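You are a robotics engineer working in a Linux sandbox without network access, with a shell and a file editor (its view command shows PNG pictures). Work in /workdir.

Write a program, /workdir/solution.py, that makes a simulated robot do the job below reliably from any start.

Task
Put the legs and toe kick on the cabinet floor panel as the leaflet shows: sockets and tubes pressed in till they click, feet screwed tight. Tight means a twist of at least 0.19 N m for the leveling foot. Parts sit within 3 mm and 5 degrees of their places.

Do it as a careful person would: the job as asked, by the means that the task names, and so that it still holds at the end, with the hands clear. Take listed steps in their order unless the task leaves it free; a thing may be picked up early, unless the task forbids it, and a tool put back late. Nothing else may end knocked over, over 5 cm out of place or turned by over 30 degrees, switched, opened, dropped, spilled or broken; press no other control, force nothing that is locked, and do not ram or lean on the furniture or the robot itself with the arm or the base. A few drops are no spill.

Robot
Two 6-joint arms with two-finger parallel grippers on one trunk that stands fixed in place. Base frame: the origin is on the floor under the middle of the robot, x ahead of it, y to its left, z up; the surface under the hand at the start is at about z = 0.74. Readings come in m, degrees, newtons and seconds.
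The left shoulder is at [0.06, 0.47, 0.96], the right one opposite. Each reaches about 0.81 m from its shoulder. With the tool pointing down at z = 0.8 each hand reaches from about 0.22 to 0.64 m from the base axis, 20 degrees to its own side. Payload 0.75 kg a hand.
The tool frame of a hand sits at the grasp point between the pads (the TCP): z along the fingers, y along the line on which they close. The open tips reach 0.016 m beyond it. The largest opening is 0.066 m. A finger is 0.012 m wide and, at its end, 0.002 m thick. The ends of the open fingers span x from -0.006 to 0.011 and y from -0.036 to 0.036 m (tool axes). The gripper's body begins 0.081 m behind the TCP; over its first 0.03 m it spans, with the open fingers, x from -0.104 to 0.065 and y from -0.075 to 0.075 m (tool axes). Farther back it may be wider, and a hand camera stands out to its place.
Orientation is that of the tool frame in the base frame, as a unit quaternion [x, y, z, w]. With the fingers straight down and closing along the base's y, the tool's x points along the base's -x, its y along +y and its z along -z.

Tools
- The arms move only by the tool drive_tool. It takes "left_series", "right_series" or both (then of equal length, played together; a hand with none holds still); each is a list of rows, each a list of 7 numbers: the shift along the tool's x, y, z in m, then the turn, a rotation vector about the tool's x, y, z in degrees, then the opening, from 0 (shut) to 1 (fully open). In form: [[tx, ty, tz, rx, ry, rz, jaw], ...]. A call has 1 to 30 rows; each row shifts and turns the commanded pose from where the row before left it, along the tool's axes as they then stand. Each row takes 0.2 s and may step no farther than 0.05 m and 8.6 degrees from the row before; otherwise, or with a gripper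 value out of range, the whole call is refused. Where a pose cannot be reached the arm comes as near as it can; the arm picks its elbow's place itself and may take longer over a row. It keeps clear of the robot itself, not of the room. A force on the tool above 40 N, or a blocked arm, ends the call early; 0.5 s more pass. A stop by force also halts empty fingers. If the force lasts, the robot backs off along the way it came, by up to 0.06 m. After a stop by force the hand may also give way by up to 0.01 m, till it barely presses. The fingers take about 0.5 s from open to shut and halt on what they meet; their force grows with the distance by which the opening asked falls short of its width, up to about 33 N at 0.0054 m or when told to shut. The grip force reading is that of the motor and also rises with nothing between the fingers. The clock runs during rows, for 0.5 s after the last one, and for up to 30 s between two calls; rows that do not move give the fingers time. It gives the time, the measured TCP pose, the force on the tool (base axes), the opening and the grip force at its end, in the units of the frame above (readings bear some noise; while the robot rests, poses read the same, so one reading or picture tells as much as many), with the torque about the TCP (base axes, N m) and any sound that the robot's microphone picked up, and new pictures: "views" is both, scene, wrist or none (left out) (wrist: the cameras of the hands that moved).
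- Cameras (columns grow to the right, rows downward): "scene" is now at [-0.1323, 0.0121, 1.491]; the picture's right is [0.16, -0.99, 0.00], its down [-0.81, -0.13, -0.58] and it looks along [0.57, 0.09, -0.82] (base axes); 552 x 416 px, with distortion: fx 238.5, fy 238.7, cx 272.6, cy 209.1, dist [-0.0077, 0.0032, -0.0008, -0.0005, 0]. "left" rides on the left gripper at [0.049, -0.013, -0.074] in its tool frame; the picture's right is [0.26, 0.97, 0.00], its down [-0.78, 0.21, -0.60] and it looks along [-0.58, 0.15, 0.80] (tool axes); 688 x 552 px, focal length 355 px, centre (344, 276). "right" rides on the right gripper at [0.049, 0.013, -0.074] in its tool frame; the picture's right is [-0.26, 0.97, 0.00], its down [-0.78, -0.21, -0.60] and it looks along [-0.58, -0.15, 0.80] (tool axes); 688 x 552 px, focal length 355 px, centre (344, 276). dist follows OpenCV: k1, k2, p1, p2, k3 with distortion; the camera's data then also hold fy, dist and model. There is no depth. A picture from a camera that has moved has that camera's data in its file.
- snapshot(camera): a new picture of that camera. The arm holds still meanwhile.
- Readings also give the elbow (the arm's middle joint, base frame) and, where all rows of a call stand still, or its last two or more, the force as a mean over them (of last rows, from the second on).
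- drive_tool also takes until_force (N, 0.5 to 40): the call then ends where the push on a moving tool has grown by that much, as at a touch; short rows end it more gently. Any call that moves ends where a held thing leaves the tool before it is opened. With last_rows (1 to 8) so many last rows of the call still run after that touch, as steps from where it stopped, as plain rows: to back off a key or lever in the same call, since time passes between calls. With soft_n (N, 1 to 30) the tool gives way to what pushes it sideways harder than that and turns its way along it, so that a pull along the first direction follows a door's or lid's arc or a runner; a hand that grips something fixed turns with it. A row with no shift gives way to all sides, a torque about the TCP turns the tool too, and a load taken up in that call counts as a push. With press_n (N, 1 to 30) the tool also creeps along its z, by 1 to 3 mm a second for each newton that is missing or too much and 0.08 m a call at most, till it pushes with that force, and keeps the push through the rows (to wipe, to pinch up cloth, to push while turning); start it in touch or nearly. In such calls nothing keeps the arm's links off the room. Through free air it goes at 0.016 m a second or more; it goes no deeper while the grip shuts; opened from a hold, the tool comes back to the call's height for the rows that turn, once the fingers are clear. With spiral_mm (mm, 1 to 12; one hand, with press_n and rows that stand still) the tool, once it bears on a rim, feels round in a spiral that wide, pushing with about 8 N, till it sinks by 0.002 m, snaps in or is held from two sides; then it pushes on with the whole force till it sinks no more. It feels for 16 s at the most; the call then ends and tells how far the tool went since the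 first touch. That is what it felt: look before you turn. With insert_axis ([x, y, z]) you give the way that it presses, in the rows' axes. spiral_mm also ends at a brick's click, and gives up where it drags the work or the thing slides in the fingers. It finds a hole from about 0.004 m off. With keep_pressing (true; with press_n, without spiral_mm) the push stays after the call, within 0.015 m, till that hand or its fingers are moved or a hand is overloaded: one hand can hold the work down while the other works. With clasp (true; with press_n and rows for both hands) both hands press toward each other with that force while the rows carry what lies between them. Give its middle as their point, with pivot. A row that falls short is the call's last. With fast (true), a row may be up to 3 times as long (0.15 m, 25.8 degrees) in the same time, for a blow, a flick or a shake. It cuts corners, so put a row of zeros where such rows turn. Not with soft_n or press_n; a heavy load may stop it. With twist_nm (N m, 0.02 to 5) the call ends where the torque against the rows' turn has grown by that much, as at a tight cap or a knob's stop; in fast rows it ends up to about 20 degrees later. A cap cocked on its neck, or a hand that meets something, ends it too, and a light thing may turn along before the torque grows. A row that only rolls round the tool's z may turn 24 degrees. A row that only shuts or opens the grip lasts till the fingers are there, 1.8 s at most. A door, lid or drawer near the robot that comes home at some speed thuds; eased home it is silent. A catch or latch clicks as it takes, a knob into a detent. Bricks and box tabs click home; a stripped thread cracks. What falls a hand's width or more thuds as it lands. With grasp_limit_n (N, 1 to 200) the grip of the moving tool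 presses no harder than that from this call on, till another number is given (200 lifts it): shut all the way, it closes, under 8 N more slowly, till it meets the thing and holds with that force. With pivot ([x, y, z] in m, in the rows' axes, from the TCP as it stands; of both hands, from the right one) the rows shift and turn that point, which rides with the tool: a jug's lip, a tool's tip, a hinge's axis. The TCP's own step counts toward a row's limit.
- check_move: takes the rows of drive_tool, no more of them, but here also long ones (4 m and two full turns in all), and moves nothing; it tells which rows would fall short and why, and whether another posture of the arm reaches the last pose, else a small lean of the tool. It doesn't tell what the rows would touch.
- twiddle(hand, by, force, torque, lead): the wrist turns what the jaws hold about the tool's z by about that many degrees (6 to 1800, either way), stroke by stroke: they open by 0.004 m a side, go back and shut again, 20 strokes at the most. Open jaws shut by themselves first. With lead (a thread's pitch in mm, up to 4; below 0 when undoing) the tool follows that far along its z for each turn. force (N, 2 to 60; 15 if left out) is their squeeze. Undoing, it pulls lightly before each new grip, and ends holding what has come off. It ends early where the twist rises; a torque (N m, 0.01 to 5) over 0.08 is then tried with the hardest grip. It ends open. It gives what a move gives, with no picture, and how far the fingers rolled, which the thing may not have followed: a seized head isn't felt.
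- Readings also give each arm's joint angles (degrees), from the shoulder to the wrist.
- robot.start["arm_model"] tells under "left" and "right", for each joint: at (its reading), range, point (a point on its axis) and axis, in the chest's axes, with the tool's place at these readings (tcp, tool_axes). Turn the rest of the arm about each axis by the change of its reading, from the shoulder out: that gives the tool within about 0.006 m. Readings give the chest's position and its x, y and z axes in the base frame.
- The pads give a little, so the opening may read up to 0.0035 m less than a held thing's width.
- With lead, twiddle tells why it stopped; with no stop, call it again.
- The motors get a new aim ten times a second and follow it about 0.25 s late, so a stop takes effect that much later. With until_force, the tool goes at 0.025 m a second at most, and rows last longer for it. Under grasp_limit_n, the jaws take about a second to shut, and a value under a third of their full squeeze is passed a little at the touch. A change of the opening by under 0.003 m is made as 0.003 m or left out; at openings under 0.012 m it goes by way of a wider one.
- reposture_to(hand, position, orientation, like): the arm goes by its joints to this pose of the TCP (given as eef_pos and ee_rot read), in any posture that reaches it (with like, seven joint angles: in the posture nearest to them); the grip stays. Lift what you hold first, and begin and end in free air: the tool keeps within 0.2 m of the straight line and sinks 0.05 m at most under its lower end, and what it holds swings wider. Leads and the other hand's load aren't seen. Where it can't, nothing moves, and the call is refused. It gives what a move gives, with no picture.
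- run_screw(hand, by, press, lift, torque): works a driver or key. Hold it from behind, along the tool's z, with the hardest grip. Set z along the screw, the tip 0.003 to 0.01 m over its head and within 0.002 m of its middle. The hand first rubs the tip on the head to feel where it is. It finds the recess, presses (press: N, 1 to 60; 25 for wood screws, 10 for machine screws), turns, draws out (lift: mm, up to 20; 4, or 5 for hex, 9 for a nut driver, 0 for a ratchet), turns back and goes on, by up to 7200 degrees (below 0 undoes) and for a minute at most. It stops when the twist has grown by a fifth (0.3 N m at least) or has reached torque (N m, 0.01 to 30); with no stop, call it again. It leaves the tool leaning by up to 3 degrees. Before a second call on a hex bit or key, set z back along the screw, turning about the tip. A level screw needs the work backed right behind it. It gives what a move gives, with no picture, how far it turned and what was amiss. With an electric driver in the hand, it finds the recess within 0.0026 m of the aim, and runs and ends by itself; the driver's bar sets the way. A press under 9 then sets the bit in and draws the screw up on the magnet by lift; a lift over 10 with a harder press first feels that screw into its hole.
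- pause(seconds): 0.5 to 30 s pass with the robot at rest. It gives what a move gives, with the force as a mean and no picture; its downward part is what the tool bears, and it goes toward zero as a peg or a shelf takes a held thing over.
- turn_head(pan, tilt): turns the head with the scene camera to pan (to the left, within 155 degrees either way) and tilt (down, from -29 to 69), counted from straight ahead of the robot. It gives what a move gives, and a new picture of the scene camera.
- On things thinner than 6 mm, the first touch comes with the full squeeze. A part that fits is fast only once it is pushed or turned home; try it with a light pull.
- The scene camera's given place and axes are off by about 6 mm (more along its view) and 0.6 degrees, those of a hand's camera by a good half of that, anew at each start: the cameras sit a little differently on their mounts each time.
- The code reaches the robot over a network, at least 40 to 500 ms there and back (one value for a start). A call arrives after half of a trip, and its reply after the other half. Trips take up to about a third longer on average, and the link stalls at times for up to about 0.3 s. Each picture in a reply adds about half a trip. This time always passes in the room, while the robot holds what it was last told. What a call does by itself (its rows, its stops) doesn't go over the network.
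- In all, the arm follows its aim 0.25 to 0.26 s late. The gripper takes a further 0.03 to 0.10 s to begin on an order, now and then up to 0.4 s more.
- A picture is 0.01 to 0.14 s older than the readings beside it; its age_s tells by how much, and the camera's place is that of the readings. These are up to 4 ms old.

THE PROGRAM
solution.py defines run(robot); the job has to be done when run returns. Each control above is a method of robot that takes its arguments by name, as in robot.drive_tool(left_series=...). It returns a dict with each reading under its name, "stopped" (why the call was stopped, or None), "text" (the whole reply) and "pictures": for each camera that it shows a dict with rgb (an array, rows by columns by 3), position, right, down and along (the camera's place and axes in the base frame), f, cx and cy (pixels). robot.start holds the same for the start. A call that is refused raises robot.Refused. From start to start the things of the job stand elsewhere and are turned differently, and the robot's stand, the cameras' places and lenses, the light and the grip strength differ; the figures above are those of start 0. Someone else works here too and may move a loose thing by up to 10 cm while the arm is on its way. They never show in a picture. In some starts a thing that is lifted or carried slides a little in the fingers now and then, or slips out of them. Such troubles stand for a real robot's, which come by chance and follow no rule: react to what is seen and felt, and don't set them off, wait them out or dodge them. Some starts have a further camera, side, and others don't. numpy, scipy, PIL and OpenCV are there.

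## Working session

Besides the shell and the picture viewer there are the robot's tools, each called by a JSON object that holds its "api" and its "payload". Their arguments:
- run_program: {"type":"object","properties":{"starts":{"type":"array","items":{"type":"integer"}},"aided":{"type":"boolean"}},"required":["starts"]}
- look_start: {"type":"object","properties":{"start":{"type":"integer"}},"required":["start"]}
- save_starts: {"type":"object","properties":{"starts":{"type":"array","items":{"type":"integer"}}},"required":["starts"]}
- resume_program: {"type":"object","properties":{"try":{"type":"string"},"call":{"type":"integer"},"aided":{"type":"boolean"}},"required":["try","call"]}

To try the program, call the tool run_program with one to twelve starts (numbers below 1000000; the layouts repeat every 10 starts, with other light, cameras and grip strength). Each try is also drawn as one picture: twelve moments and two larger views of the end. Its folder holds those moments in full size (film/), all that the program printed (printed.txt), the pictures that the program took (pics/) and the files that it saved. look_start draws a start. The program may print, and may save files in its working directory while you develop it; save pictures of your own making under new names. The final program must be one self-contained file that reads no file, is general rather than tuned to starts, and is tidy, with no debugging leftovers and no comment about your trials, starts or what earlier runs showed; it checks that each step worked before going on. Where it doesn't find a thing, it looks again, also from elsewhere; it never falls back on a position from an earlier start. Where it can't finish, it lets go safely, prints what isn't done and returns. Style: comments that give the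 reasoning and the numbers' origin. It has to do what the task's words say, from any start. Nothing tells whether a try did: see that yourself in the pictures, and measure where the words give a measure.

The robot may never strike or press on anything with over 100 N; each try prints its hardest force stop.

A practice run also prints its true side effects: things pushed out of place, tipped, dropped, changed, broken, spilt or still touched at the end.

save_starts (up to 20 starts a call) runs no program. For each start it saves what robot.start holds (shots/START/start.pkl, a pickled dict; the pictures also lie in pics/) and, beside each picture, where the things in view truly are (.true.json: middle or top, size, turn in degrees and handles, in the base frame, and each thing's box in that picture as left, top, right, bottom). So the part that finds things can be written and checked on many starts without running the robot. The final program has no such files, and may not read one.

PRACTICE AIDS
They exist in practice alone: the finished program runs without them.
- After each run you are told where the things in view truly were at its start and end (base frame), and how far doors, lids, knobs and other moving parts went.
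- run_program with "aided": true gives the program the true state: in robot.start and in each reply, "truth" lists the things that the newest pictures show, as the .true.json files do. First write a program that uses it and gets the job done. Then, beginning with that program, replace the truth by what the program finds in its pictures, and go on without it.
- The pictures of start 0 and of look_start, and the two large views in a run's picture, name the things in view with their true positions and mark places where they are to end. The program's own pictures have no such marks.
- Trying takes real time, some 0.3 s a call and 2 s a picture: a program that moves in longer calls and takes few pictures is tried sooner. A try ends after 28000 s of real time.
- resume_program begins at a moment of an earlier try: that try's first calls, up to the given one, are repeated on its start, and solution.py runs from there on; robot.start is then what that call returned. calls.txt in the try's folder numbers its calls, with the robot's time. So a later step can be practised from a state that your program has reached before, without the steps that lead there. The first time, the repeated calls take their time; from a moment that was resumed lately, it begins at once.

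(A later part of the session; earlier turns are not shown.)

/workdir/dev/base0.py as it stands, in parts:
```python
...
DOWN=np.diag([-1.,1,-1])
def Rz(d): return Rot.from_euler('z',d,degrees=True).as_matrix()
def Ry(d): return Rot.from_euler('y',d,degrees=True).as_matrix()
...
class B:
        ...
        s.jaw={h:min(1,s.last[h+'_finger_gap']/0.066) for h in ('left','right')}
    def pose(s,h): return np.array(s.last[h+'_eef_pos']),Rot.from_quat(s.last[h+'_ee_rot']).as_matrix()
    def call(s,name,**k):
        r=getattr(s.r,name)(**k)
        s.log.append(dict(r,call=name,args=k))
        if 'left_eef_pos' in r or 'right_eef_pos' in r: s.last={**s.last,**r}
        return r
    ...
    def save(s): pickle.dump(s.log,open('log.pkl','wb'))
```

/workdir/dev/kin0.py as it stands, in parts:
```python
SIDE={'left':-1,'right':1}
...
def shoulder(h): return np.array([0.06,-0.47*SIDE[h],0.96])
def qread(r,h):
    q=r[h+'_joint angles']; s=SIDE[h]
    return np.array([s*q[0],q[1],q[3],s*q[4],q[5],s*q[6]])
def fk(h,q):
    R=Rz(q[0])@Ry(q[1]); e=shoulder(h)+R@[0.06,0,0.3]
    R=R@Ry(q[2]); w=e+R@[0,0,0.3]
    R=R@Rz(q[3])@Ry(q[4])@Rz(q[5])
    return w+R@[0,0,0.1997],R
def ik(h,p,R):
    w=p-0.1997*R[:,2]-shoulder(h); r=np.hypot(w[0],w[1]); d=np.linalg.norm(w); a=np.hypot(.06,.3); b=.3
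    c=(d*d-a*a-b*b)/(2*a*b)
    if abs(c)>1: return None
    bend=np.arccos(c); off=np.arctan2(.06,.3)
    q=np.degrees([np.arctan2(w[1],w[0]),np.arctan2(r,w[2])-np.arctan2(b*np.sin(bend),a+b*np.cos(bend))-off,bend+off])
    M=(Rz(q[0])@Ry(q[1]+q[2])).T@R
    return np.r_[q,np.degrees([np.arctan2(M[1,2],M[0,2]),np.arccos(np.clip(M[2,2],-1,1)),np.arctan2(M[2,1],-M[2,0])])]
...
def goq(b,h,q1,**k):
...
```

View /workdir/v/a.png

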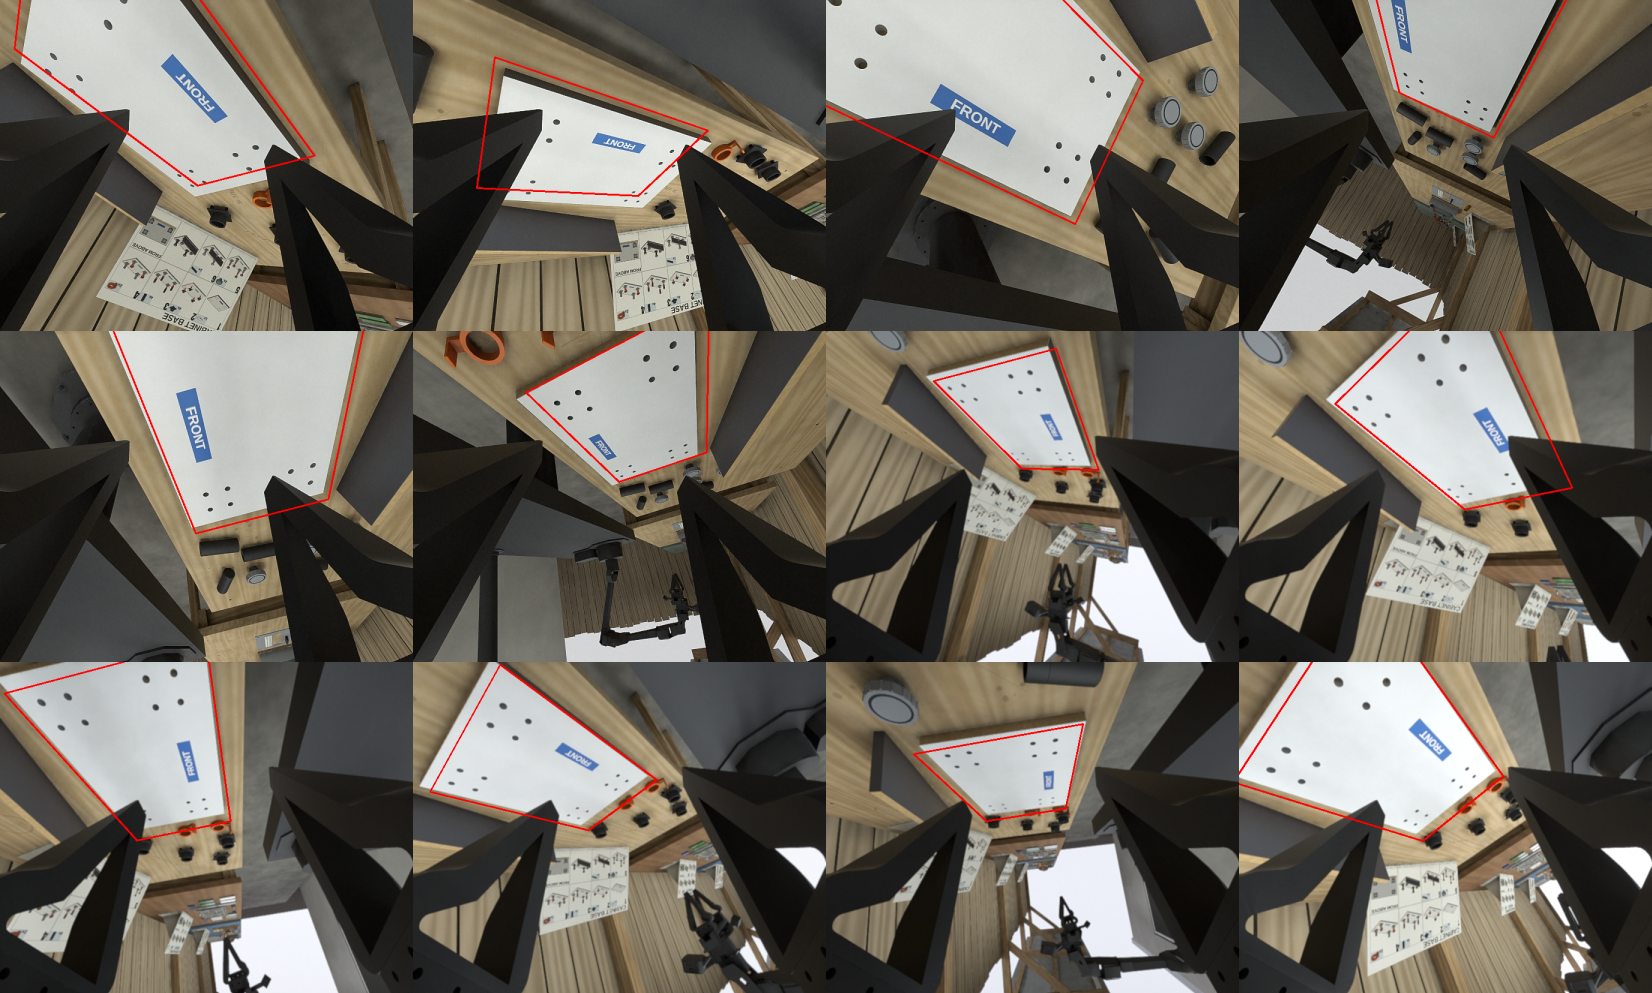

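```bash
cd /workdir; cat > tools/calib2.py <<'E'
import pickle,sys,numpy as np,cv2
from scipy.optimize import least_squares
from scipy.spatial.transform import Rotation as Rot
from scipy import ndimage as ni
np.set_printoptions(precision=4,suppress=True,linewidth=200)
def white(rgb):
    f=cv2.GaussianBlur(rgb.astype(np.float32),(0,0),0.8)
    mx=f.max(2);mn=f.min(2)
    return (mn>115)&((mx-mn)<0.2*mx)
S=pickle.load(open('shots/4/start.pkl','rb'));p=S['pictures']['left']
W=white(p['rgb']);lab,n=ni.label(W);k=np.argmax(np.bincount(lab.ravel())[1:])+1
M=lab==k;F=ni.binary_fill_holes(M);hl,n=ni.label(F&~M)
Rc=np.c_[p['right'],p['down'],p['along']]
def back(u,x):
    R=Rot.from_rotvec(x[:3]).as_matrix()@Rc;c=p['position']+x[3:]
    d=np.c_[(u-[p['cx'],p['cy']])/p['f'],np.ones(len(u))]@R.T
    return (c+d*((.758-c[2])/d[:,2:]))[:,:2]-[.419,.224]
C=max(cv2.findContours(F.astype(np.uint8),0,1)[0],key=len)[:,0].astype(float)
def res(x):
    P=np.abs(back(C,x));return np.maximum(P[:,0]-.13,P[:,1]-.19)*1000
x=np.zeros(6)
for s in(10,3,1,.5): x=least_squares(res,x,loss='cauchy',f_scale=s,x_scale=.01).x
print(np.degrees(x[:3]),x[3:],np.median(np.abs(res(x))))
for i in range(1,n+1):
    v,u=np.nonzero(hl==i);P=back(np.c_[u,v].astype(float),x)
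    print(len(u),P.mean(0),np.ptp(P,axis=0))
E
python3 tools/calib2.py
```

```text
[-0.0085 -0.2074  2.1048] [ 0.0044 -0.0045  0.0002] 0.33612007910205355
60 [-0.0852 -0.1539] [0.0083 0.0084]
54 [-0.0854 -0.116 ] [0.0078 0.0082]
1737 [-0.0731 -0.0011] [0.0235 0.0993]
49 [-0.0474 -0.154 ] [0.0082 0.008 ]
49 [-0.0471 -0.1163] [0.0084 0.0084]
38 [-0.085   0.1162] [0.0079 0.008 ]
38 [-0.0851  0.1541] [0.0081 0.0081]
35 [-0.0472  0.1159] [0.0084 0.008 ]
32 [-0.0469  0.1541] [0.008  0.0078]
29 [ 0.0631 -0.1543] [0.0077 0.0078]
26 [ 0.0631 -0.1162] [0.0071 0.0078]
23 [ 0.1014 -0.1542] [0.0072 0.0069]
26 [ 0.1013 -0.1164] [0.0077 0.0072]
```

```bash
cd /workdir; cat > tools/calib3.py <<'E'
import pickle,sys,numpy as np,cv2,json
from scipy.optimize import least_squares
from scipy.spatial.transform import Rotation as Rot
from scipy import ndimage as ni
np.set_printoptions(precision=4,suppress=True,linewidth=200)
H=np.array([[x+a*.019,y+b*.019,0] for x in(-.066,.082) for y in(-.135,.135) for a in(-1,1) for b in(-1,1)])
def blobs(rgb):
    f=cv2.GaussianBlur(rgb.astype(np.float32),(0,0),0.6)
    mx=f.max(2);mn=f.min(2);W=(mn>125)&((mx-mn)<0.22*mx)
    hl,n=ni.label(ni.binary_fill_holes(W)&~W);out=[];g=mn
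    for i,s in enumerate(ni.find_objects(hl)):
        m=hl[s]==i+1
        if not 8<m.sum()<1500: continue
        if np.median(f[s][m][:,2]-f[s][m][:,0])>25: continue
        s2=tuple(slice(max(a.start-5,0),a.stop+5) for a in s);m=hl[s2]==i+1
        d2=ni.binary_dilation(m,iterations=2);ring=ni.binary_dilation(m,iterations=4)&~d2
        if W[s2][ring].mean()<.97: continue
        hi=np.median(g[s2][ring]);lo=np.percentile(g[s2][m],60)
        w=np.clip((hi-g[s2])/(hi-lo)*2-.5,0,1)*d2
        v,u=ni.center_of_mass(w);out.append([u+s2[1].start,v+s2[0].start])
    return np.array(out).reshape(-1,2)
def pnp(p,C):
    U=blobs(p['rgb']);X=H+C;Rc=np.c_[p['right'],p['down'],p['along']];u_,_,vt=np.linalg.svd(Rc);Rc=u_@vt
    if len(U)<6: return None
    def proj(x,X):
        y=(X-p['position']-x[3:])@(Rot.from_rotvec(x[:3]).as_matrix()@Rc);return y[:,:2]/y[:,2:]*p['f']+[p['cx']-.5,p['cy']-.5]
    P=proj(np.zeros(6),X);best=(0,)
    D=np.linalg.norm(P[:,None]-U[None],axis=2)
    for i,j in zip(*np.nonzero(D<60)):
        x=np.zeros(6);I=[i];J=[j]
        for thr in(14,10,5,2):
            x=least_squares(lambda x:np.r_[(proj(x,X[I])-U[J]).ravel()/.3,x[:3]/.05,x[3:]/.012],x,x_scale=.01,method='lm').x
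            d=np.linalg.norm(proj(x,X)[:,None]-U[None],axis=2);I=np.nonzero(d.min(1)<thr)[0];J=d.argmin(1)[I]
            if not len(I): break
        if len(I)>best[0]: best=(len(I),x,I,J)
        if len(I)>=max(9,.9*len(U)): break
    if best[0]<7: return None
    n,x,I,J=best
    return dict(X=X[I],U=U[J],x=x,rms=np.sqrt(np.mean((proj(x,X[I])-U[J])**2)),R=Rot.from_rotvec(x[:3]).as_matrix()@Rc,c=p['position']+x[3:],R0=Rc,c0=p['position'])
if __name__=='__main__':
  out={}
  for s in(1,5,7):
    L=pickle.load(open(f'runs/003_start{s}/log.pkl','rb'));C=np.array([.425,.1 if s==5 else .2,.758])
    for k,r in enumerate(L):
        for h,p in r.get('pictures',{}).items():
            if h=='scene': continue
            o=pnp(p,C)
            if o: o['r']={a:b for a,b in r.items() if a not in('pictures','truth')};o['prev']={a:b for a,b in L[max(k-1,0)].items() if 'joint' in a};out.setdefault((s,h),[]).append(o)
  pickle.dump(out,open('v/calib.pkl','wb'))
  for k,v in out.items(): print(k,len(v),np.median([o['rms'] for o in v]),np.median([np.degrees(np.linalg.norm(o['x'][:3])) for o in v]),np.median([np.linalg.norm(o['x'][3:]) for o in v]))
E
time python3 tools/calib3.py
```

```text
(1, 'left') 25 0.036275746984491514 2.442509085992894 0.004695279984744459
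(1, 'right') 17 0.027005912647234034 2.2750513298458195 0.008654937178974037
(5, 'left') 25 0.035326273010861345 3.269220529302668 0.006290359490430806
(5, 'right') 23 0.03502599726756364 1.8842197668251188 0.008168536589593467
(7, 'left') 23 0.030604044295740915 5.608524438914788 0.008980313634860146
(7, 'right') 24 0.04321782394208602 3.0524031393393467 0.003455015185304459
real	0m16.572s
user	0m16.401s
sys	0m0.336s
```

```bash
cd /workdir; cat > tools/calib4.py <<'E'
import pickle
exec(open('dev/base0.py').read()+open('dev/kin0.py').read())
from scipy.optimize import least_squares
D=pickle.load(open('v/calib.pkl','rb'))
def chain(h,q):
    S=shoulder(h);R1=Rz(q[0]);R2=R1@Ry(q[1]);e=S+R2@[.06,0,.3];R3=R2@Ry(q[2]);w=e+R3@[0,0,.3];R4=R3@Rz(q[3]);R5=R4@Ry(q[4]);R6=R5@Rz(q[5])
    return [S,S,e,w,w,w],[R1[:,2],R2[:,1],R3[:,1],R4[:,2],R5[:,1],R6[:,2]],w+R6[:,2]*.1997,R6
def grav(h,q):
    P,A,t,R=chain(h,q)
    ms=[(1,.8,(P[1]+P[2])/2+(P[2]-P[1])*.15),(2,.74,P[2]+(P[3]-P[2])*.6),(5,.65,P[3]+R[:,2]*.08)]
    return np.array([sum(A[j]@np.cross(c-P[j],[0,0,-9.81*m]) for l,m,c in ms if l>=j) for j in range(6)])
for (s,h),V in D.items():
    for o in V:
        r=o['r'];o['q']=qread(r,h);o['g']=grav(h,o['q']);o['dq']=np.sign(o['q']-qread(o['prev'],h))
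    Rm=Rot.from_matrix([fk(h,o['q'])[1].T@o['R0'] for o in V]).mean().as_matrix();tm=np.mean([fk(h,o['q'])[1].T@(o['c0']-fk(h,o['q'])[0]) for o in V],0)
    print(s,h,tm,Rm.T.ravel() if s==1 else '')
    for name,use in [('off+cam',[1,1,0,0,0,0]),('+grav',[1,1,1,0,0,0]),('+sign',[1,1,1,1,0,0]),('+sign+dq',[1,1,1,1,1,0]),('all+base',[1,1,1,1,1,1])]:
        use=np.repeat(use,6)
        def res(x):
            x=x*use;out=[]
            for o in V:
                p,R=fk(h,o['q']+x[:6]+x[12:18]*o['g']+x[18:24]*np.tanh(o['g']/.05)+x[24:30]*o['dq'])
                Rb=Rot.from_rotvec(x[30:33],degrees=True).as_matrix();p=shoulder(h)+Rb@(p-shoulder(h))+x[33:]/1000;R=Rb@R
                out+=[(p+R@(tm+x[6:9]/1000)-o['c'])*1000/.5,Rot.from_matrix(R@Rot.from_rotvec(x[9:12],degrees=True).as_matrix()@Rm@o['R'].T).as_rotvec(degrees=True)/.1]
            return np.r_[np.concatenate(out),x/np.repeat([3,3,3,.4,1,1,1,1,1,1,1,3],3)]
        x=least_squares(res,np.zeros(36),method='lm').x;e=res(x)[:-36].reshape(-1,6)
        print('  ',name,'mm',(e[:,:3].std(0)*.5).round(2),'deg',(e[:,3:].std(0)*.1).round(2))
        if name=='+sign+dq': print('     ',*[v.round(2) for v in x.reshape(6,6)[:5]],sep='\n      ')
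E
time python3 tools/calib4.py
```

```text
1 left [ 0.0485 -0.0129 -0.0731] [ 0.2559  0.9667  0.0002 -0.7755  0.2054 -0.5971 -0.5772  0.1526  0.8022]
   off+cam mm [1.14 1.8  1.28] deg [0.11 0.18 0.2 ]
   +grav mm [1.16 1.8  0.76] deg [0.15 0.14 0.12]
   +sign mm [1.15 1.81 0.75] deg [0.15 0.14 0.12]
   +sign+dq mm [1.05 1.76 0.73] deg [0.15 0.13 0.15]
     
      [-0.02 -1.16  0.46 -1.42 -2.1   0.27]
      [ 2.22  1.56  1.47  0.12  0.32 -0.03]
      [0.   0.06 0.21 0.63 0.46 0.  ]
      [ 0.   -0.13  0.05  0.11  0.01  0.  ]
      [ 0.09 -0.   -0.03 -0.04  0.03  0.  ]
   all+base mm [0.27 0.27 0.21] deg [0.05 0.04 0.04]
1 right [ 0.0482  0.0132 -0.0738] [-0.2568  0.9665  0.0011 -0.7747 -0.2052 -0.5981 -0.5778 -0.1544  0.8014]
   off+cam mm [16.29 11.85 48.22] deg [5.59 1.31 2.39]
   +grav mm [17.34 12.54 46.13] deg [5.65 1.23 2.45]
   +sign mm [17.32 12.7  45.97] deg [5.55 1.27 2.62]
   +sign+dq mm [19.71 13.69 40.92] deg [5.62 1.16 2.65]
     
      [-0.02  7.46 17.63  3.78 -2.08 -5.71]
      [ 19.58   6.35 -39.98   1.91  -0.74  -0.12]
      [  0.    -0.29  -7.   -27.37   0.85   0.  ]
      [ 0.    0.83  1.96  2.36 -0.7   0.  ]
      [-0.49 -1.84 -1.77 -0.79 -0.45  1.94]
   all+base mm [17.28 16.12 29.27] deg [4.61 2.41 1.74]
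5 left [ 0.0487 -0.0131 -0.0736] 
   off+cam mm [1.24 1.59 0.82] deg [0.18 0.24 0.1 ]
   +grav mm [1.21 1.66 0.58] deg [0.21 0.22 0.09]
   +sign mm [1.22 1.65 0.58] deg [0.21 0.22 0.1 ]
   +sign+dq mm [1.27 1.64 0.58] deg [0.2  0.21 0.1 ]
     
      [ 1.48  0.3  -0.27 -2.56  2.07  0.92]
      [-2.63  0.59  0.28 -0.23  0.02  0.02]
      [ 0.   -0.02 -0.04 -0.14  0.5   0.  ]
      [ 0.    0.03 -0.03  0.04 -0.1   0.  ]
      [-0.01 -0.02  0.03  0.07  0.03  0.03]
   all+base mm [0.36 0.36 0.28] deg [0.05 0.06 0.05]
5 right [ 0.0489  0.0131 -0.0743] 
   off+cam mm [0.6  0.95 1.13] deg [0.25 0.1  0.11]
   +grav mm [0.6  1.2  0.91] deg [0.2  0.12 0.13]
   +sign mm [0.6  1.2  0.91] deg [0.2  0.12 0.13]
   +sign+dq mm [0.62 1.16 0.87] deg [0.2  0.12 0.13]
     
      [-0.43  0.59 -0.8   0.1   2.27 -1.08]
      [-5.97 -2.14  4.91  0.09  0.08 -0.01]
      [ 0.   -0.04 -0.04  0.42 -0.68  0.  ]
      [ 0.    0.07 -0.09  0.01  0.02  0.  ]
      [-0.01  0.05  0.09 -0.04  0.01  0.06]
   all+base mm [0.25 0.31 0.4 ] deg [0.05 0.06 0.04]
7 left [ 0.0484 -0.0129 -0.0733] 
   off+cam mm [1.64 0.75 1.16] deg [0.13 0.18 0.16]
   +grav mm [1.75 0.78 0.87] deg [0.11 0.2  0.14]
   +sign mm [1.75 0.78 0.87] deg [0.11 0.2  0.14]
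   +sign+dq mm [1.6  0.83 0.85] deg [0.1  0.21 0.17]
     
      [ 2.25 -1.01  0.67 -6.06 -0.11  3.51]
      [-3.01 -0.01  4.92  0.24  0.16  0.07]
      [ 0.    0.06 -0.03  0.37  0.24  0.  ]
      [ 0.   -0.11  0.07  0.01  0.03  0.  ]
      [ 0.05 -0.08 -0.07  0.04  0.02  0.01]
   all+base mm [0.36 0.36 0.3 ] deg [0.08 0.07 0.05]
7 right [ 0.0484  0.0128 -0.0739] 
   off+cam mm [0.96 4.74 4.39] deg [0.86 0.09 0.07]
   +grav mm [0.86 4.74 4.3 ] deg [0.86 0.14 0.08]
   +sign mm [0.87 4.75 4.3 ] deg [0.86 0.14 0.09]
   +sign+dq mm [0.87 4.7  4.28] deg [0.86 0.13 0.1 ]
     
      [-0.27 -0.28 -1.92  0.27  0.42 -3.22]
      [-0.39  0.97  3.99 -0.26  0.13 -0.07]
      [ 0.    0.02  0.69 -0.37 -0.06  0.  ]
      [ 0.   -0.03 -0.21  0.11 -0.14  0.  ]
      [-0.05  0.02  0.11 -0.06  0.07 -0.01]
   all+base mm [1.04 4.59 4.12] deg [0.82 0.18 0.09]
real	0m17.414s
user	0m17.545s
sys	0m0.048s
```

```bash
cd /workdir; cat > tools/calib5.py <<'E'
exec(open('tools/calib4.py').read().split('for (s,h),V')[0])
def model(h,q,g,x,tm,Rm):
    q=q+x[:6]+x[12:18]*g
    R=Rot.from_rotvec(x[18:21],degrees=True).as_matrix()@Rz(q[0])@Ry(q[1]); e=shoulder(h)+x[21:24]/1000+R@(np.array([0.06,0,0.3])+x[24:27]/1000)
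    R=R@Ry(q[2]); w=e+R@(np.array([0,0,0.3])+x[27:30]/1000)
    R=R@Rz(q[3])@Ry(q[4])@Rz(q[5])
    return w+R@(np.array([0,0,.1997])+tm+x[6:9]/1000),R@Rot.from_rotvec(x[9:12],degrees=True).as_matrix()@Rm
for (s,h),V in D.items():
    V=[o for o in V if np.linalg.norm(o['x'][3:])<.025 and o['rms']<.2]
    for o in V:
        r=o['r'];o['q']=qread(r,h);o['g']=grav(h,o['q'])
        p=np.array(r[h+'_eef_pos']);R=Rot.from_quat(r[h+'_ee_rot']).as_matrix()
    Rm=Rot.from_matrix([fk(h,o['q'])[1].T@o['R0'] for o in V]).mean().as_matrix();tm=np.mean([fk(h,o['q'])[1].T@(o['c0']-fk(h,o['q'])[0]) for o in V],0)
    for o in V:
        R=o['R0']@Rm.T;q=ik(h,o['c0']-R@tm,R);o['q2']=q if q is not None and np.abs(q-o['q']).max()<1 else o['q']
    print(s,h,len(V))
    for name,sig in [('base t',[3,3,3,.4,1,1,1e-6,3,1e-6,1e-6]),('base t+r',[3,3,3,.4,1,1,1,3,1e-6,1e-6]),('links',[3,3,3,.4,1,1,1,3,2,2])]:
        sig=np.repeat(sig,3)
        def res(x):
            out=[]
            for o in V:
                c,R=model(h,o['q'],o['g'],x*sig,tm,Rm)
                out+=[(c-o['c'])*1000/.3,Rot.from_matrix(R@o['R'].T).as_rotvec(degrees=True)/.05]
            return np.r_[np.concatenate(out),x]
        x=least_squares(res,np.zeros(30),loss='soft_l1',f_scale=2).x;e=res(x)[:-30].reshape(-1,6)
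        print('  ',name,'mm',(e[:,:3].std(0)*.3).round(2),'deg',(e[:,3:].std(0)*.05).round(2))
        if name=='base t+r': print('     ',*[v.round(2) for v in (x*sig).reshape(5,6)[:4]])
E
time python3 tools/calib5.py
```

```text
1 left 25
   base t mm [0.37 0.31 0.39] deg [0.06 0.04 0.06]
   base t+r mm [0.26 0.28 0.24] deg [0.06 0.04 0.05]
      [ 0.38 -0.21 -0.55 -1.36 -1.82  0.69] [ 1.65  2.4   3.17  0.06  0.29 -0.03] [-0.    0.    0.15  0.41  0.09  0.  ] [-0.01  0.19  0.04 -7.23  1.33  0.39]
   links mm [0.26 0.28 0.24] deg [0.06 0.04 0.05]
1 right 16
   base t mm [0.34 0.38 0.5 ] deg [0.06 0.05 0.04]
   base t+r mm [0.32 0.37 0.25] deg [0.05 0.04 0.04]
      [-0.35 -0.47  0.11  1.22 -1.24 -2.25] [ 3.05  1.51 -5.67 -0.15 -0.12 -0.05] [-0.    0.01  0.02  0.25  0.05 -0.  ] [ 0.11  0.24 -0.04 -3.75 -1.08  0.2 ]
   links mm [0.33 0.36 0.25] deg [0.06 0.04 0.04]
5 left 25
   base t mm [0.38 0.38 0.29] deg [0.05 0.06 0.05]
   base t+r mm [0.37 0.37 0.29] deg [0.05 0.06 0.05]
      [ 0.62 -0.11  0.16 -2.57  1.93  0.17] [-2.99 -0.76 -0.4  -0.24  0.12  0.03] [ 0.    0.    0.01  0.14 -0.22  0.  ] [-0.06 -0.04  0.07  7.28  2.79  0.01]
   links mm [0.36 0.37 0.28] deg [0.05 0.06 0.05]
5 right 23
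   base t mm [0.45 0.57 0.74] deg [0.07 0.06 0.06]
   base t+r mm [0.25 0.31 0.42] deg [0.06 0.05 0.04]
      [ 0.01 -0.47 -0.23 -0.29  1.96 -0.68] [-6.11 -1.64  4.45  0.1   0.11 -0.01] [ 0.    0.01 -0.01  0.25  0.03  0.  ] [-0.    0.47  0.    4.26  0.64 -0.34]
   links mm [0.25 0.3  0.42] deg [0.06 0.05 0.04]
7 left 23
   base t mm [0.44 0.46 0.82] deg [0.09 0.09 0.09]
   base t+r mm [0.35 0.36 0.3 ] deg [0.08 0.07 0.07]
      [ 1.62 -0.18 -0.09 -5.88  0.1   3.13] [-3.64  0.05  5.63  0.3   0.18  0.06] [ 0.    0.01 -0.03  0.17  0.02 -0.  ] [-0.31  0.05  0.17 -0.78  4.89 -0.13]
   links mm [0.35 0.34 0.3 ] deg [0.08 0.06 0.06]
7 right 23
   base t mm [0.36 0.27 0.46] deg [0.04 0.06 0.06]
   base t+r mm [0.34 0.24 0.32] deg [0.04 0.06 0.06]
      [-0.09 -0.08  0.15  0.19  0.25 -3.05] [-1.06 -0.02  1.93 -0.37  0.15 -0.05] [ 0.    0.01 -0.01 -0.12 -0.01  0.  ] [-0.09 -0.17 -0.01  0.57  0.3  -0.28]
   links mm [0.33 0.24 0.31] deg [0.04 0.06 0.06]
real	0m20.007s
user	0m20.150s
sys	0m0.040s
```

```bash
cd /workdir
cat > tools/fric.py <<'E'
exec(open('tools/calib4.py').read().split('for (s,h),V')[0])
for s in(1,5,7):
  L=pickle.load(open(f'runs/003_start{s}/log.pkl','rb'))
  for h in SIDE:
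    p=np.array(L[0][h+'_eef_pos']);R=Rot.from_quat(L[0][h+'_ee_rot']).as_matrix();E=[];Dr=[];G=[]
    for r in L[1:]:
        rows=r['args'].get(h+'_series')
        if not rows: continue
        q0=ik(h,p,R)
        for w in rows: p=p+R@w[:3];R=R@Rot.from_rotvec(w[3:6],degrees=True).as_matrix()
        q=ik(h,p,R)
        if not r.get('pictures'): continue
        E.append(qread(r,h)-q);Dr.append(q-q0);G.append(grav(h,q))
    E,Dr,G=map(np.array,(E,Dr,G));o=[]
    for j in range(6):
        m=np.abs(Dr[:,j])>4;A=np.c_[np.ones(m.sum()),-np.sign(Dr[m,j]),G[m,j]];x=np.linalg.lstsq(A,E[m,j],rcond=None)[0]
        o.append('%.2f b%.2f g%.2f s%.2f |'%(*x,(A@x-E[m,j]).std()))
    print(s,h[0],*o)
E
python3 tools/fric.py
```

```text
1 l 0.11 b0.10 g0.00 s0.16 | -0.65 b0.50 g0.17 s0.24 | -1.61 b0.26 g0.56 s0.27 | -0.36 b-0.14 g-1.23 s0.27 | -0.05 b0.09 g-0.63 s0.19 | 0.22 b0.20 g-0.00 s0.39 |
1 r 0.08 b0.14 g0.00 s0.17 | -0.44 b0.58 g0.12 s0.19 | 0.39 b0.37 g-0.06 s0.26 | -0.54 b0.19 g-3.02 s0.34 | 0.07 b0.05 g-0.35 s0.26 | 0.12 b0.02 g0.00 s0.36 |
5 l 0.10 b0.06 g0.00 s0.21 | -1.00 b0.64 g0.21 s0.15 | -1.26 b0.30 g0.41 s0.25 | -0.36 b-0.01 g-2.29 s0.31 | 0.01 b-0.01 g0.36 s0.17 | 0.16 b0.29 g-0.00 s0.45 |
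5 r 0.08 b0.15 g0.00 s0.15 | -0.85 b0.70 g0.24 s0.18 | -2.49 b0.15 g0.67 s0.38 | -0.37 b0.02 g-1.31 s0.34 | 0.33 b-0.05 g-0.17 s0.28 | 0.19 b0.30 g-0.00 s0.25 |
7 l 0.05 b0.16 g0.00 s0.22 | -1.06 b0.62 g0.28 s0.25 | 0.56 b0.26 g-0.21 s0.53 | -0.28 b-0.00 g-1.75 s0.23 | 0.19 b0.10 g0.23 s0.28 | 0.21 b0.23 g-0.00 s0.42 |
7 r 0.04 b0.20 g0.00 s0.29 | -0.26 b0.61 g0.10 s0.27 | -3.01 b0.31 g0.96 s0.41 | -0.54 b0.31 g-3.47 s0.44 | 0.03 b0.08 g0.06 s0.36 | -0.09 b0.15 g-0.00 s0.57 |
```

```bash
cd /workdir; cat dev/base0.py dev/kin0.py > solution.py; cat >> solution.py <<'E'
F=open('out.txt','w')
def P(*a): print(*a,file=F,flush=True)
def path(b,h,poses,still=1,**k):
    rows=[];cur=b.cmd[h]
    for p,R in poses:
        rows+=b.rows(h,p,R,b.jaw[h],frm=cur);cur=(p,R)
    rows+=[[0,0,0,0,0,0,b.jaw[h]]]*still
    r=b.call('drive_tool',**{h+'_series':rows},**k);b.cmd[h]=cur;return r
def err(b,h,p,R):
    q,Q=b.pose(h);return q-p,Rot.from_matrix(Q@R.T).as_rotvec()
def fmt(e): return '%5.1f %5.1f %5.1f /%5.2f %5.2f %5.2f'%(*e[0]*1000,*np.degrees(e[1]))
def run(robot):
    b=B(robot);h='left'
    goq(b,'right',np.array([0,-20,110,0,80,0.]))
    for p,R in [(np.array([.36,.33,.83]),DOWN),(np.array([.5,.07,.83]),Rz(-45)@Ry(-20)@Rz(30)@DOWN)]:
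        for mode in ('plain','dither','slow'):
            path(b,h,[(p+[-.03,.03,.08],R)]);path(b,h,[(p,R)]);P(mode,fmt(err(b,h,p,R)))
            b.call('pause',seconds=1.5);P('  pause',fmt(err(b,h,p,R)))
            for i in range(5):
                e=err(b,h,p,R);c,C=b.cmd[h]
                if mode=='dither' and i==0: e=(e[0]*0,e[1]*0)
                c=c-e[0];C=Rot.from_rotvec(-e[1]).as_matrix()@C
                if mode=='dither':
                    q=ik(h,c,C);amp=np.array([.6,1.2,.9,1.2,1.2,1.2])
                    path(b,h,[fk(h,q+amp*s*(-1)**k) for k,s in enumerate(np.linspace(1,0,10)) for _ in range(2)])
                elif mode=='slow':
                    c0,C0=b.cmd[h]
                    path(b,h,[(c0+(c-c0)*t,Rot.from_rotvec(-e[1]*t).as_matrix()@C0) for t in np.linspace(.2,1,5)],still=3)
                else: path(b,h,[(c,C)])
                P('   ',fmt(err(b,h,p,R)),' cmd',fmt((b.cmd[h][0]-p,Rot.from_matrix(b.cmd[h][1]@R.T).as_rotvec())))
        P('descent')
        for i in range(1,7):
            c,C=b.cmd[h];path(b,h,[(c-[0,0,.002*k],C) for k in(1,2,3)]);P('   ',fmt(err(b,h,p-[0,0,.006*i],R)))
        P('press_n')
        for i in range(2):
            r=b.call('drive_tool',left_series=[[0,0,0,0,0,0,1]]*2,press_n=3,insert_axis=list(b.cmd[h][1].T@[0,0,1.]));P('   ',fmt(err(b,h,p,R)),r['time'],r['stopped'],r['text'].split('head pan')[1][20:])
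        b.cmd[h]=b.pose(h)
    b.save()
E
```

```text
(no output)
```

{"api": "run_program", "payload": {"starts": [1]}}

```text
start 1: the program ran to its end; ended at 147 s after 65 calls; force stops 0; side effects: none; picture: runs/004_start1/film.png
truly, at the start (base frame, m): cabinet floor panel middle [0.425, 0.2, 0.749], turned -90.0 degrees; toe kick clip middle [0.309, 0.465, 0.757], turned -108.0 degrees; toe kick clip middle [0.41, 0.454, 0.757], turned -57.0 degrees; toe kick board middle [0.642, 0.173, 0.789], turned -100.0 degrees; leg socket middle [0.445, 0.597, 0.759], turned 78.0 degrees; leg tube middle [0.324, -0.242, 0.755], turned -22.0 degrees; leveling foot middle [0.537, -0.167, 0.757], turned -157.0 degrees; leg socket middle [0.296, 0.552, 0.759], turned -86.0 degrees; leg tube middle [0.335, -0.078, 0.755], turned 76.0 degrees; leveling foot middle [0.407, -0.239, 0.757], turned 152.0 degrees; leg socket middle [0.56, 0.485, 0.759], turned 61.0 degrees; leg tube middle [0.425, -0.141, 0.755], turned -96.0 degrees; leveling foot middle [0.533, -0.077, 0.757], turned 31.0 degrees; leg socket middle [0.325, 0.688, 0.759], turned 153.0 degrees; leg tube middle [0.57, -0.279, 0.755], turned -113.0 degrees; leveling foot middle [0.639, -0.138, 0.757], turned -89.0 degrees
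truly, at the end (base frame, m): cabinet floor panel middle [0.425, 0.2, 0.749], turned -90.0 degrees; toe kick clip middle [0.309, 0.465, 0.757], turned -108.0 degrees; toe kick clip middle [0.41, 0.454, 0.757], turned -57.0 degrees; toe kick board middle [0.642, 0.173, 0.789], turned -100.0 degrees; leg socket middle [0.445, 0.597, 0.759], turned 78.0 degrees; leg tube middle [0.324, -0.242, 0.755], turned -22.0 degrees; leveling foot middle [0.537, -0.167, 0.757], turned -157.0 degrees; leg socket middle [0.296, 0.552, 0.759], turned -86.0 degrees; leg tube middle [0.335, -0.078, 0.755], turned 76.0 degrees; leveling foot middle [0.407, -0.239, 0.757], turned 152.0 degrees; leg socket middle [0.56, 0.485, 0.759], turned 61.0 degrees; leg tube middle [0.425, -0.141, 0.755], turned -96.0 degrees; leveling foot middle [0.533, -0.077, 0.757], turned 31.0 degrees; leg socket middle [0.325, 0.688, 0.759], turned 153.0 degrees; leg tube middle [0.57, -0.279, 0.755], turned -113.0 degrees; leveling foot middle [0.639, -0.138, 0.757], turned -89.0 degrees
1 right t 3.3 cmd [ 0.3485 -0.47    1.0658] err [ 0.5469  1.4    -2.6629] rot [ 0.93  0.48 -0.15] F [4.4, 0.3, 1.4] gap 0.066 0.1 None
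```

```bash
cd /workdir; cat $(ls -d runs/* | tail -1)/out.txt
```

```text
plain  -2.1   0.4   1.3 /-0.46  0.34  0.00
  pause  -1.5  -0.1   1.3 /-0.57  0.34  0.00
     -0.4  -0.6  -0.4 / 0.11 -0.11  0.11  cmd   1.5   0.1  -1.3 / 0.57 -0.34  0.00
     -0.2  -0.7  -0.4 / 0.11 -0.11  0.11  cmd   1.9   0.7  -0.9 / 0.46 -0.23 -0.11
     -0.7  -2.0  -0.2 /-0.23  0.11 -0.34  cmd   2.1   1.4  -0.5 / 0.34 -0.12 -0.23
     -0.3  -1.2  -0.3 /-0.11  0.00 -0.34  cmd   2.8   3.4  -0.3 / 0.57 -0.23  0.11
      0.9   0.5  -0.2 / 0.00  0.00  0.00  cmd   3.1   4.6  -0.0 / 0.69 -0.23  0.46
dither  -1.9   0.3   1.5 /-0.46  0.23 -0.23
  pause  -1.5   0.0   1.6 /-0.46  0.23 -0.23
     -1.3  -2.0   0.3 /-0.46  0.23 -0.23  cmd   0.0  -0.0   0.0 /-0.00 -0.00 -0.00
     -0.5   0.2  -1.2 /-0.11  0.23  0.34  cmd   1.3   2.0  -0.3 / 0.46 -0.23  0.23
      0.6  -1.2   0.6 /-0.11 -0.23 -0.46  cmd   1.8   1.8   0.9 / 0.57 -0.46 -0.11
     -1.6   1.5  -1.2 / 0.34  0.46  0.23  cmd   1.2   3.0   0.3 / 0.69 -0.23  0.34
      2.0  -0.3   1.2 /-0.23 -0.34  0.00  cmd   2.8   1.5   1.5 / 0.34 -0.69  0.12
slow  -3.0   0.4   0.6 /-0.34  0.11 -0.11
  pause  -2.6   0.1   0.7 /-0.34  0.00 -0.11
     -0.3  -1.1   0.4 /-0.46 -0.11 -0.11  cmd   2.6  -0.1  -0.7 / 0.34  0.00  0.11
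      1.3   0.2  -0.2 / 0.34  0.11  0.23  cmd   2.9   1.0  -1.1 / 0.80  0.11  0.23
      1.0  -1.2  -0.1 /-0.11  0.34  0.00  cmd   1.6   0.8  -0.9 / 0.46 -0.00  0.00
      2.0  -1.0  -0.8 /-0.11 -0.23 -0.11  cmd   0.6   2.0  -0.8 / 0.57 -0.34  0.00
     -1.3   0.5  -2.2 / 0.11  0.23 -0.11  cmd  -1.4   3.0  -0.0 / 0.69 -0.12  0.11
descent
      0.7  -0.3   3.0 /-0.34 -0.46 -0.11
      1.1  -0.4   3.3 /-0.34 -0.57 -0.11
      0.8  -0.4   3.5 /-0.34 -0.57 -0.11
      1.2  -0.5   3.3 /-0.34 -0.57 -0.11
      1.1  -0.7   3.3 /-0.34 -0.57 -0.11
      1.4  -0.6   3.7 /-0.34 -0.57 -0.11
press_n
      0.6  -0.3 -32.7 /-0.23 -0.34 -0.11 73.0 None 
     -1.2   0.7 -32.6 / 0.11  0.11 -0.11 74.2 None 
plain   0.6   5.2  -0.7 / 0.90  0.24  0.28
  pause   0.7   4.8  -0.6 / 0.79  0.25  0.27
      1.0  -0.6   1.0 /-0.35 -0.18  0.38  cmd  -0.7  -4.8   0.6 /-0.79 -0.25 -0.27
     -0.1  -1.6   1.0 /-0.48 -0.13 -0.35  cmd  -1.7  -4.2  -0.4 /-0.44 -0.07 -0.65
      0.5  -0.1   0.6 / 0.11 -0.20 -0.37  cmd  -1.6  -2.6  -1.4 / 0.04  0.06 -0.30
     -0.4   1.4  -0.3 / 0.54  0.16  0.23  cmd  -2.1  -2.5  -2.0 /-0.07  0.25  0.06
      0.2  -0.7   0.5 /-0.21 -0.09  0.27  cmd  -1.7  -3.9  -1.7 /-0.61  0.10 -0.17
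dither  -3.3   3.1   1.0 / 0.45  0.27  0.09
  pause  -2.8   2.8   1.2 / 0.34  0.29  0.08
     -2.2   3.3  -7.3 / 1.21  0.63  0.04  cmd   0.0   0.0   0.0 / 0.00  0.00  0.00
      0.1   0.2   1.6 /-0.13 -0.03 -0.19  cmd   2.2  -3.3   7.3 /-1.21 -0.63 -0.04
     -1.0  -0.9  -1.2 /-0.32  0.07  0.48  cmd   2.1  -3.5   5.7 /-1.08 -0.60  0.14
      1.9   0.3   2.5 / 0.10 -0.43 -0.45  cmd   3.1  -2.6   6.9 /-0.76 -0.67 -0.34
     -0.4   1.0   0.3 / 0.23  0.42  0.16  cmd   1.2  -2.9   4.4 /-0.86 -0.24  0.11
slow  -2.6   4.0   0.0 / 0.57  0.26  0.11
  pause  -2.3   3.7   0.2 / 0.47  0.26 -0.02
      1.3   0.2   0.4 / 0.19 -0.04  0.10  cmd   2.3  -3.7  -0.2 /-0.47 -0.26  0.02
      1.6  -0.2   0.5 / 0.16 -0.16  0.10  cmd   1.0  -3.9  -0.6 /-0.66 -0.22 -0.08
      0.9  -1.5  -0.1 /-0.43  0.06  0.34  cmd  -0.6  -3.7  -1.1 /-0.82 -0.06 -0.18
     -0.5  -0.4  -2.6 /-0.28  0.16  0.25  cmd  -1.5  -2.2  -1.0 /-0.39 -0.12 -0.52
     -1.7   1.4  -3.7 / 0.52  0.47 -0.15  cmd  -1.0  -1.8   1.6 /-0.11 -0.27 -0.77
descent
     -0.8   0.4   2.6 / 0.22  0.04 -0.15
      0.2  -0.3   5.4 /-0.03 -0.16 -0.16
      0.8  -1.0   6.9 /-0.17 -0.37 -0.15
      0.6  -0.7   6.3 /-0.05 -0.27 -0.15
      0.9  -1.1   6.2 /-0.05 -0.27 -0.15
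      1.2  -1.1   6.8 /-0.05 -0.27 -0.15
press_n
      0.3  -0.8 -29.8 / 0.11 -0.07 -0.27 145.9 None 
     -1.2   0.5 -30.7 / 0.52  0.35 -0.25 147.1 None 
```

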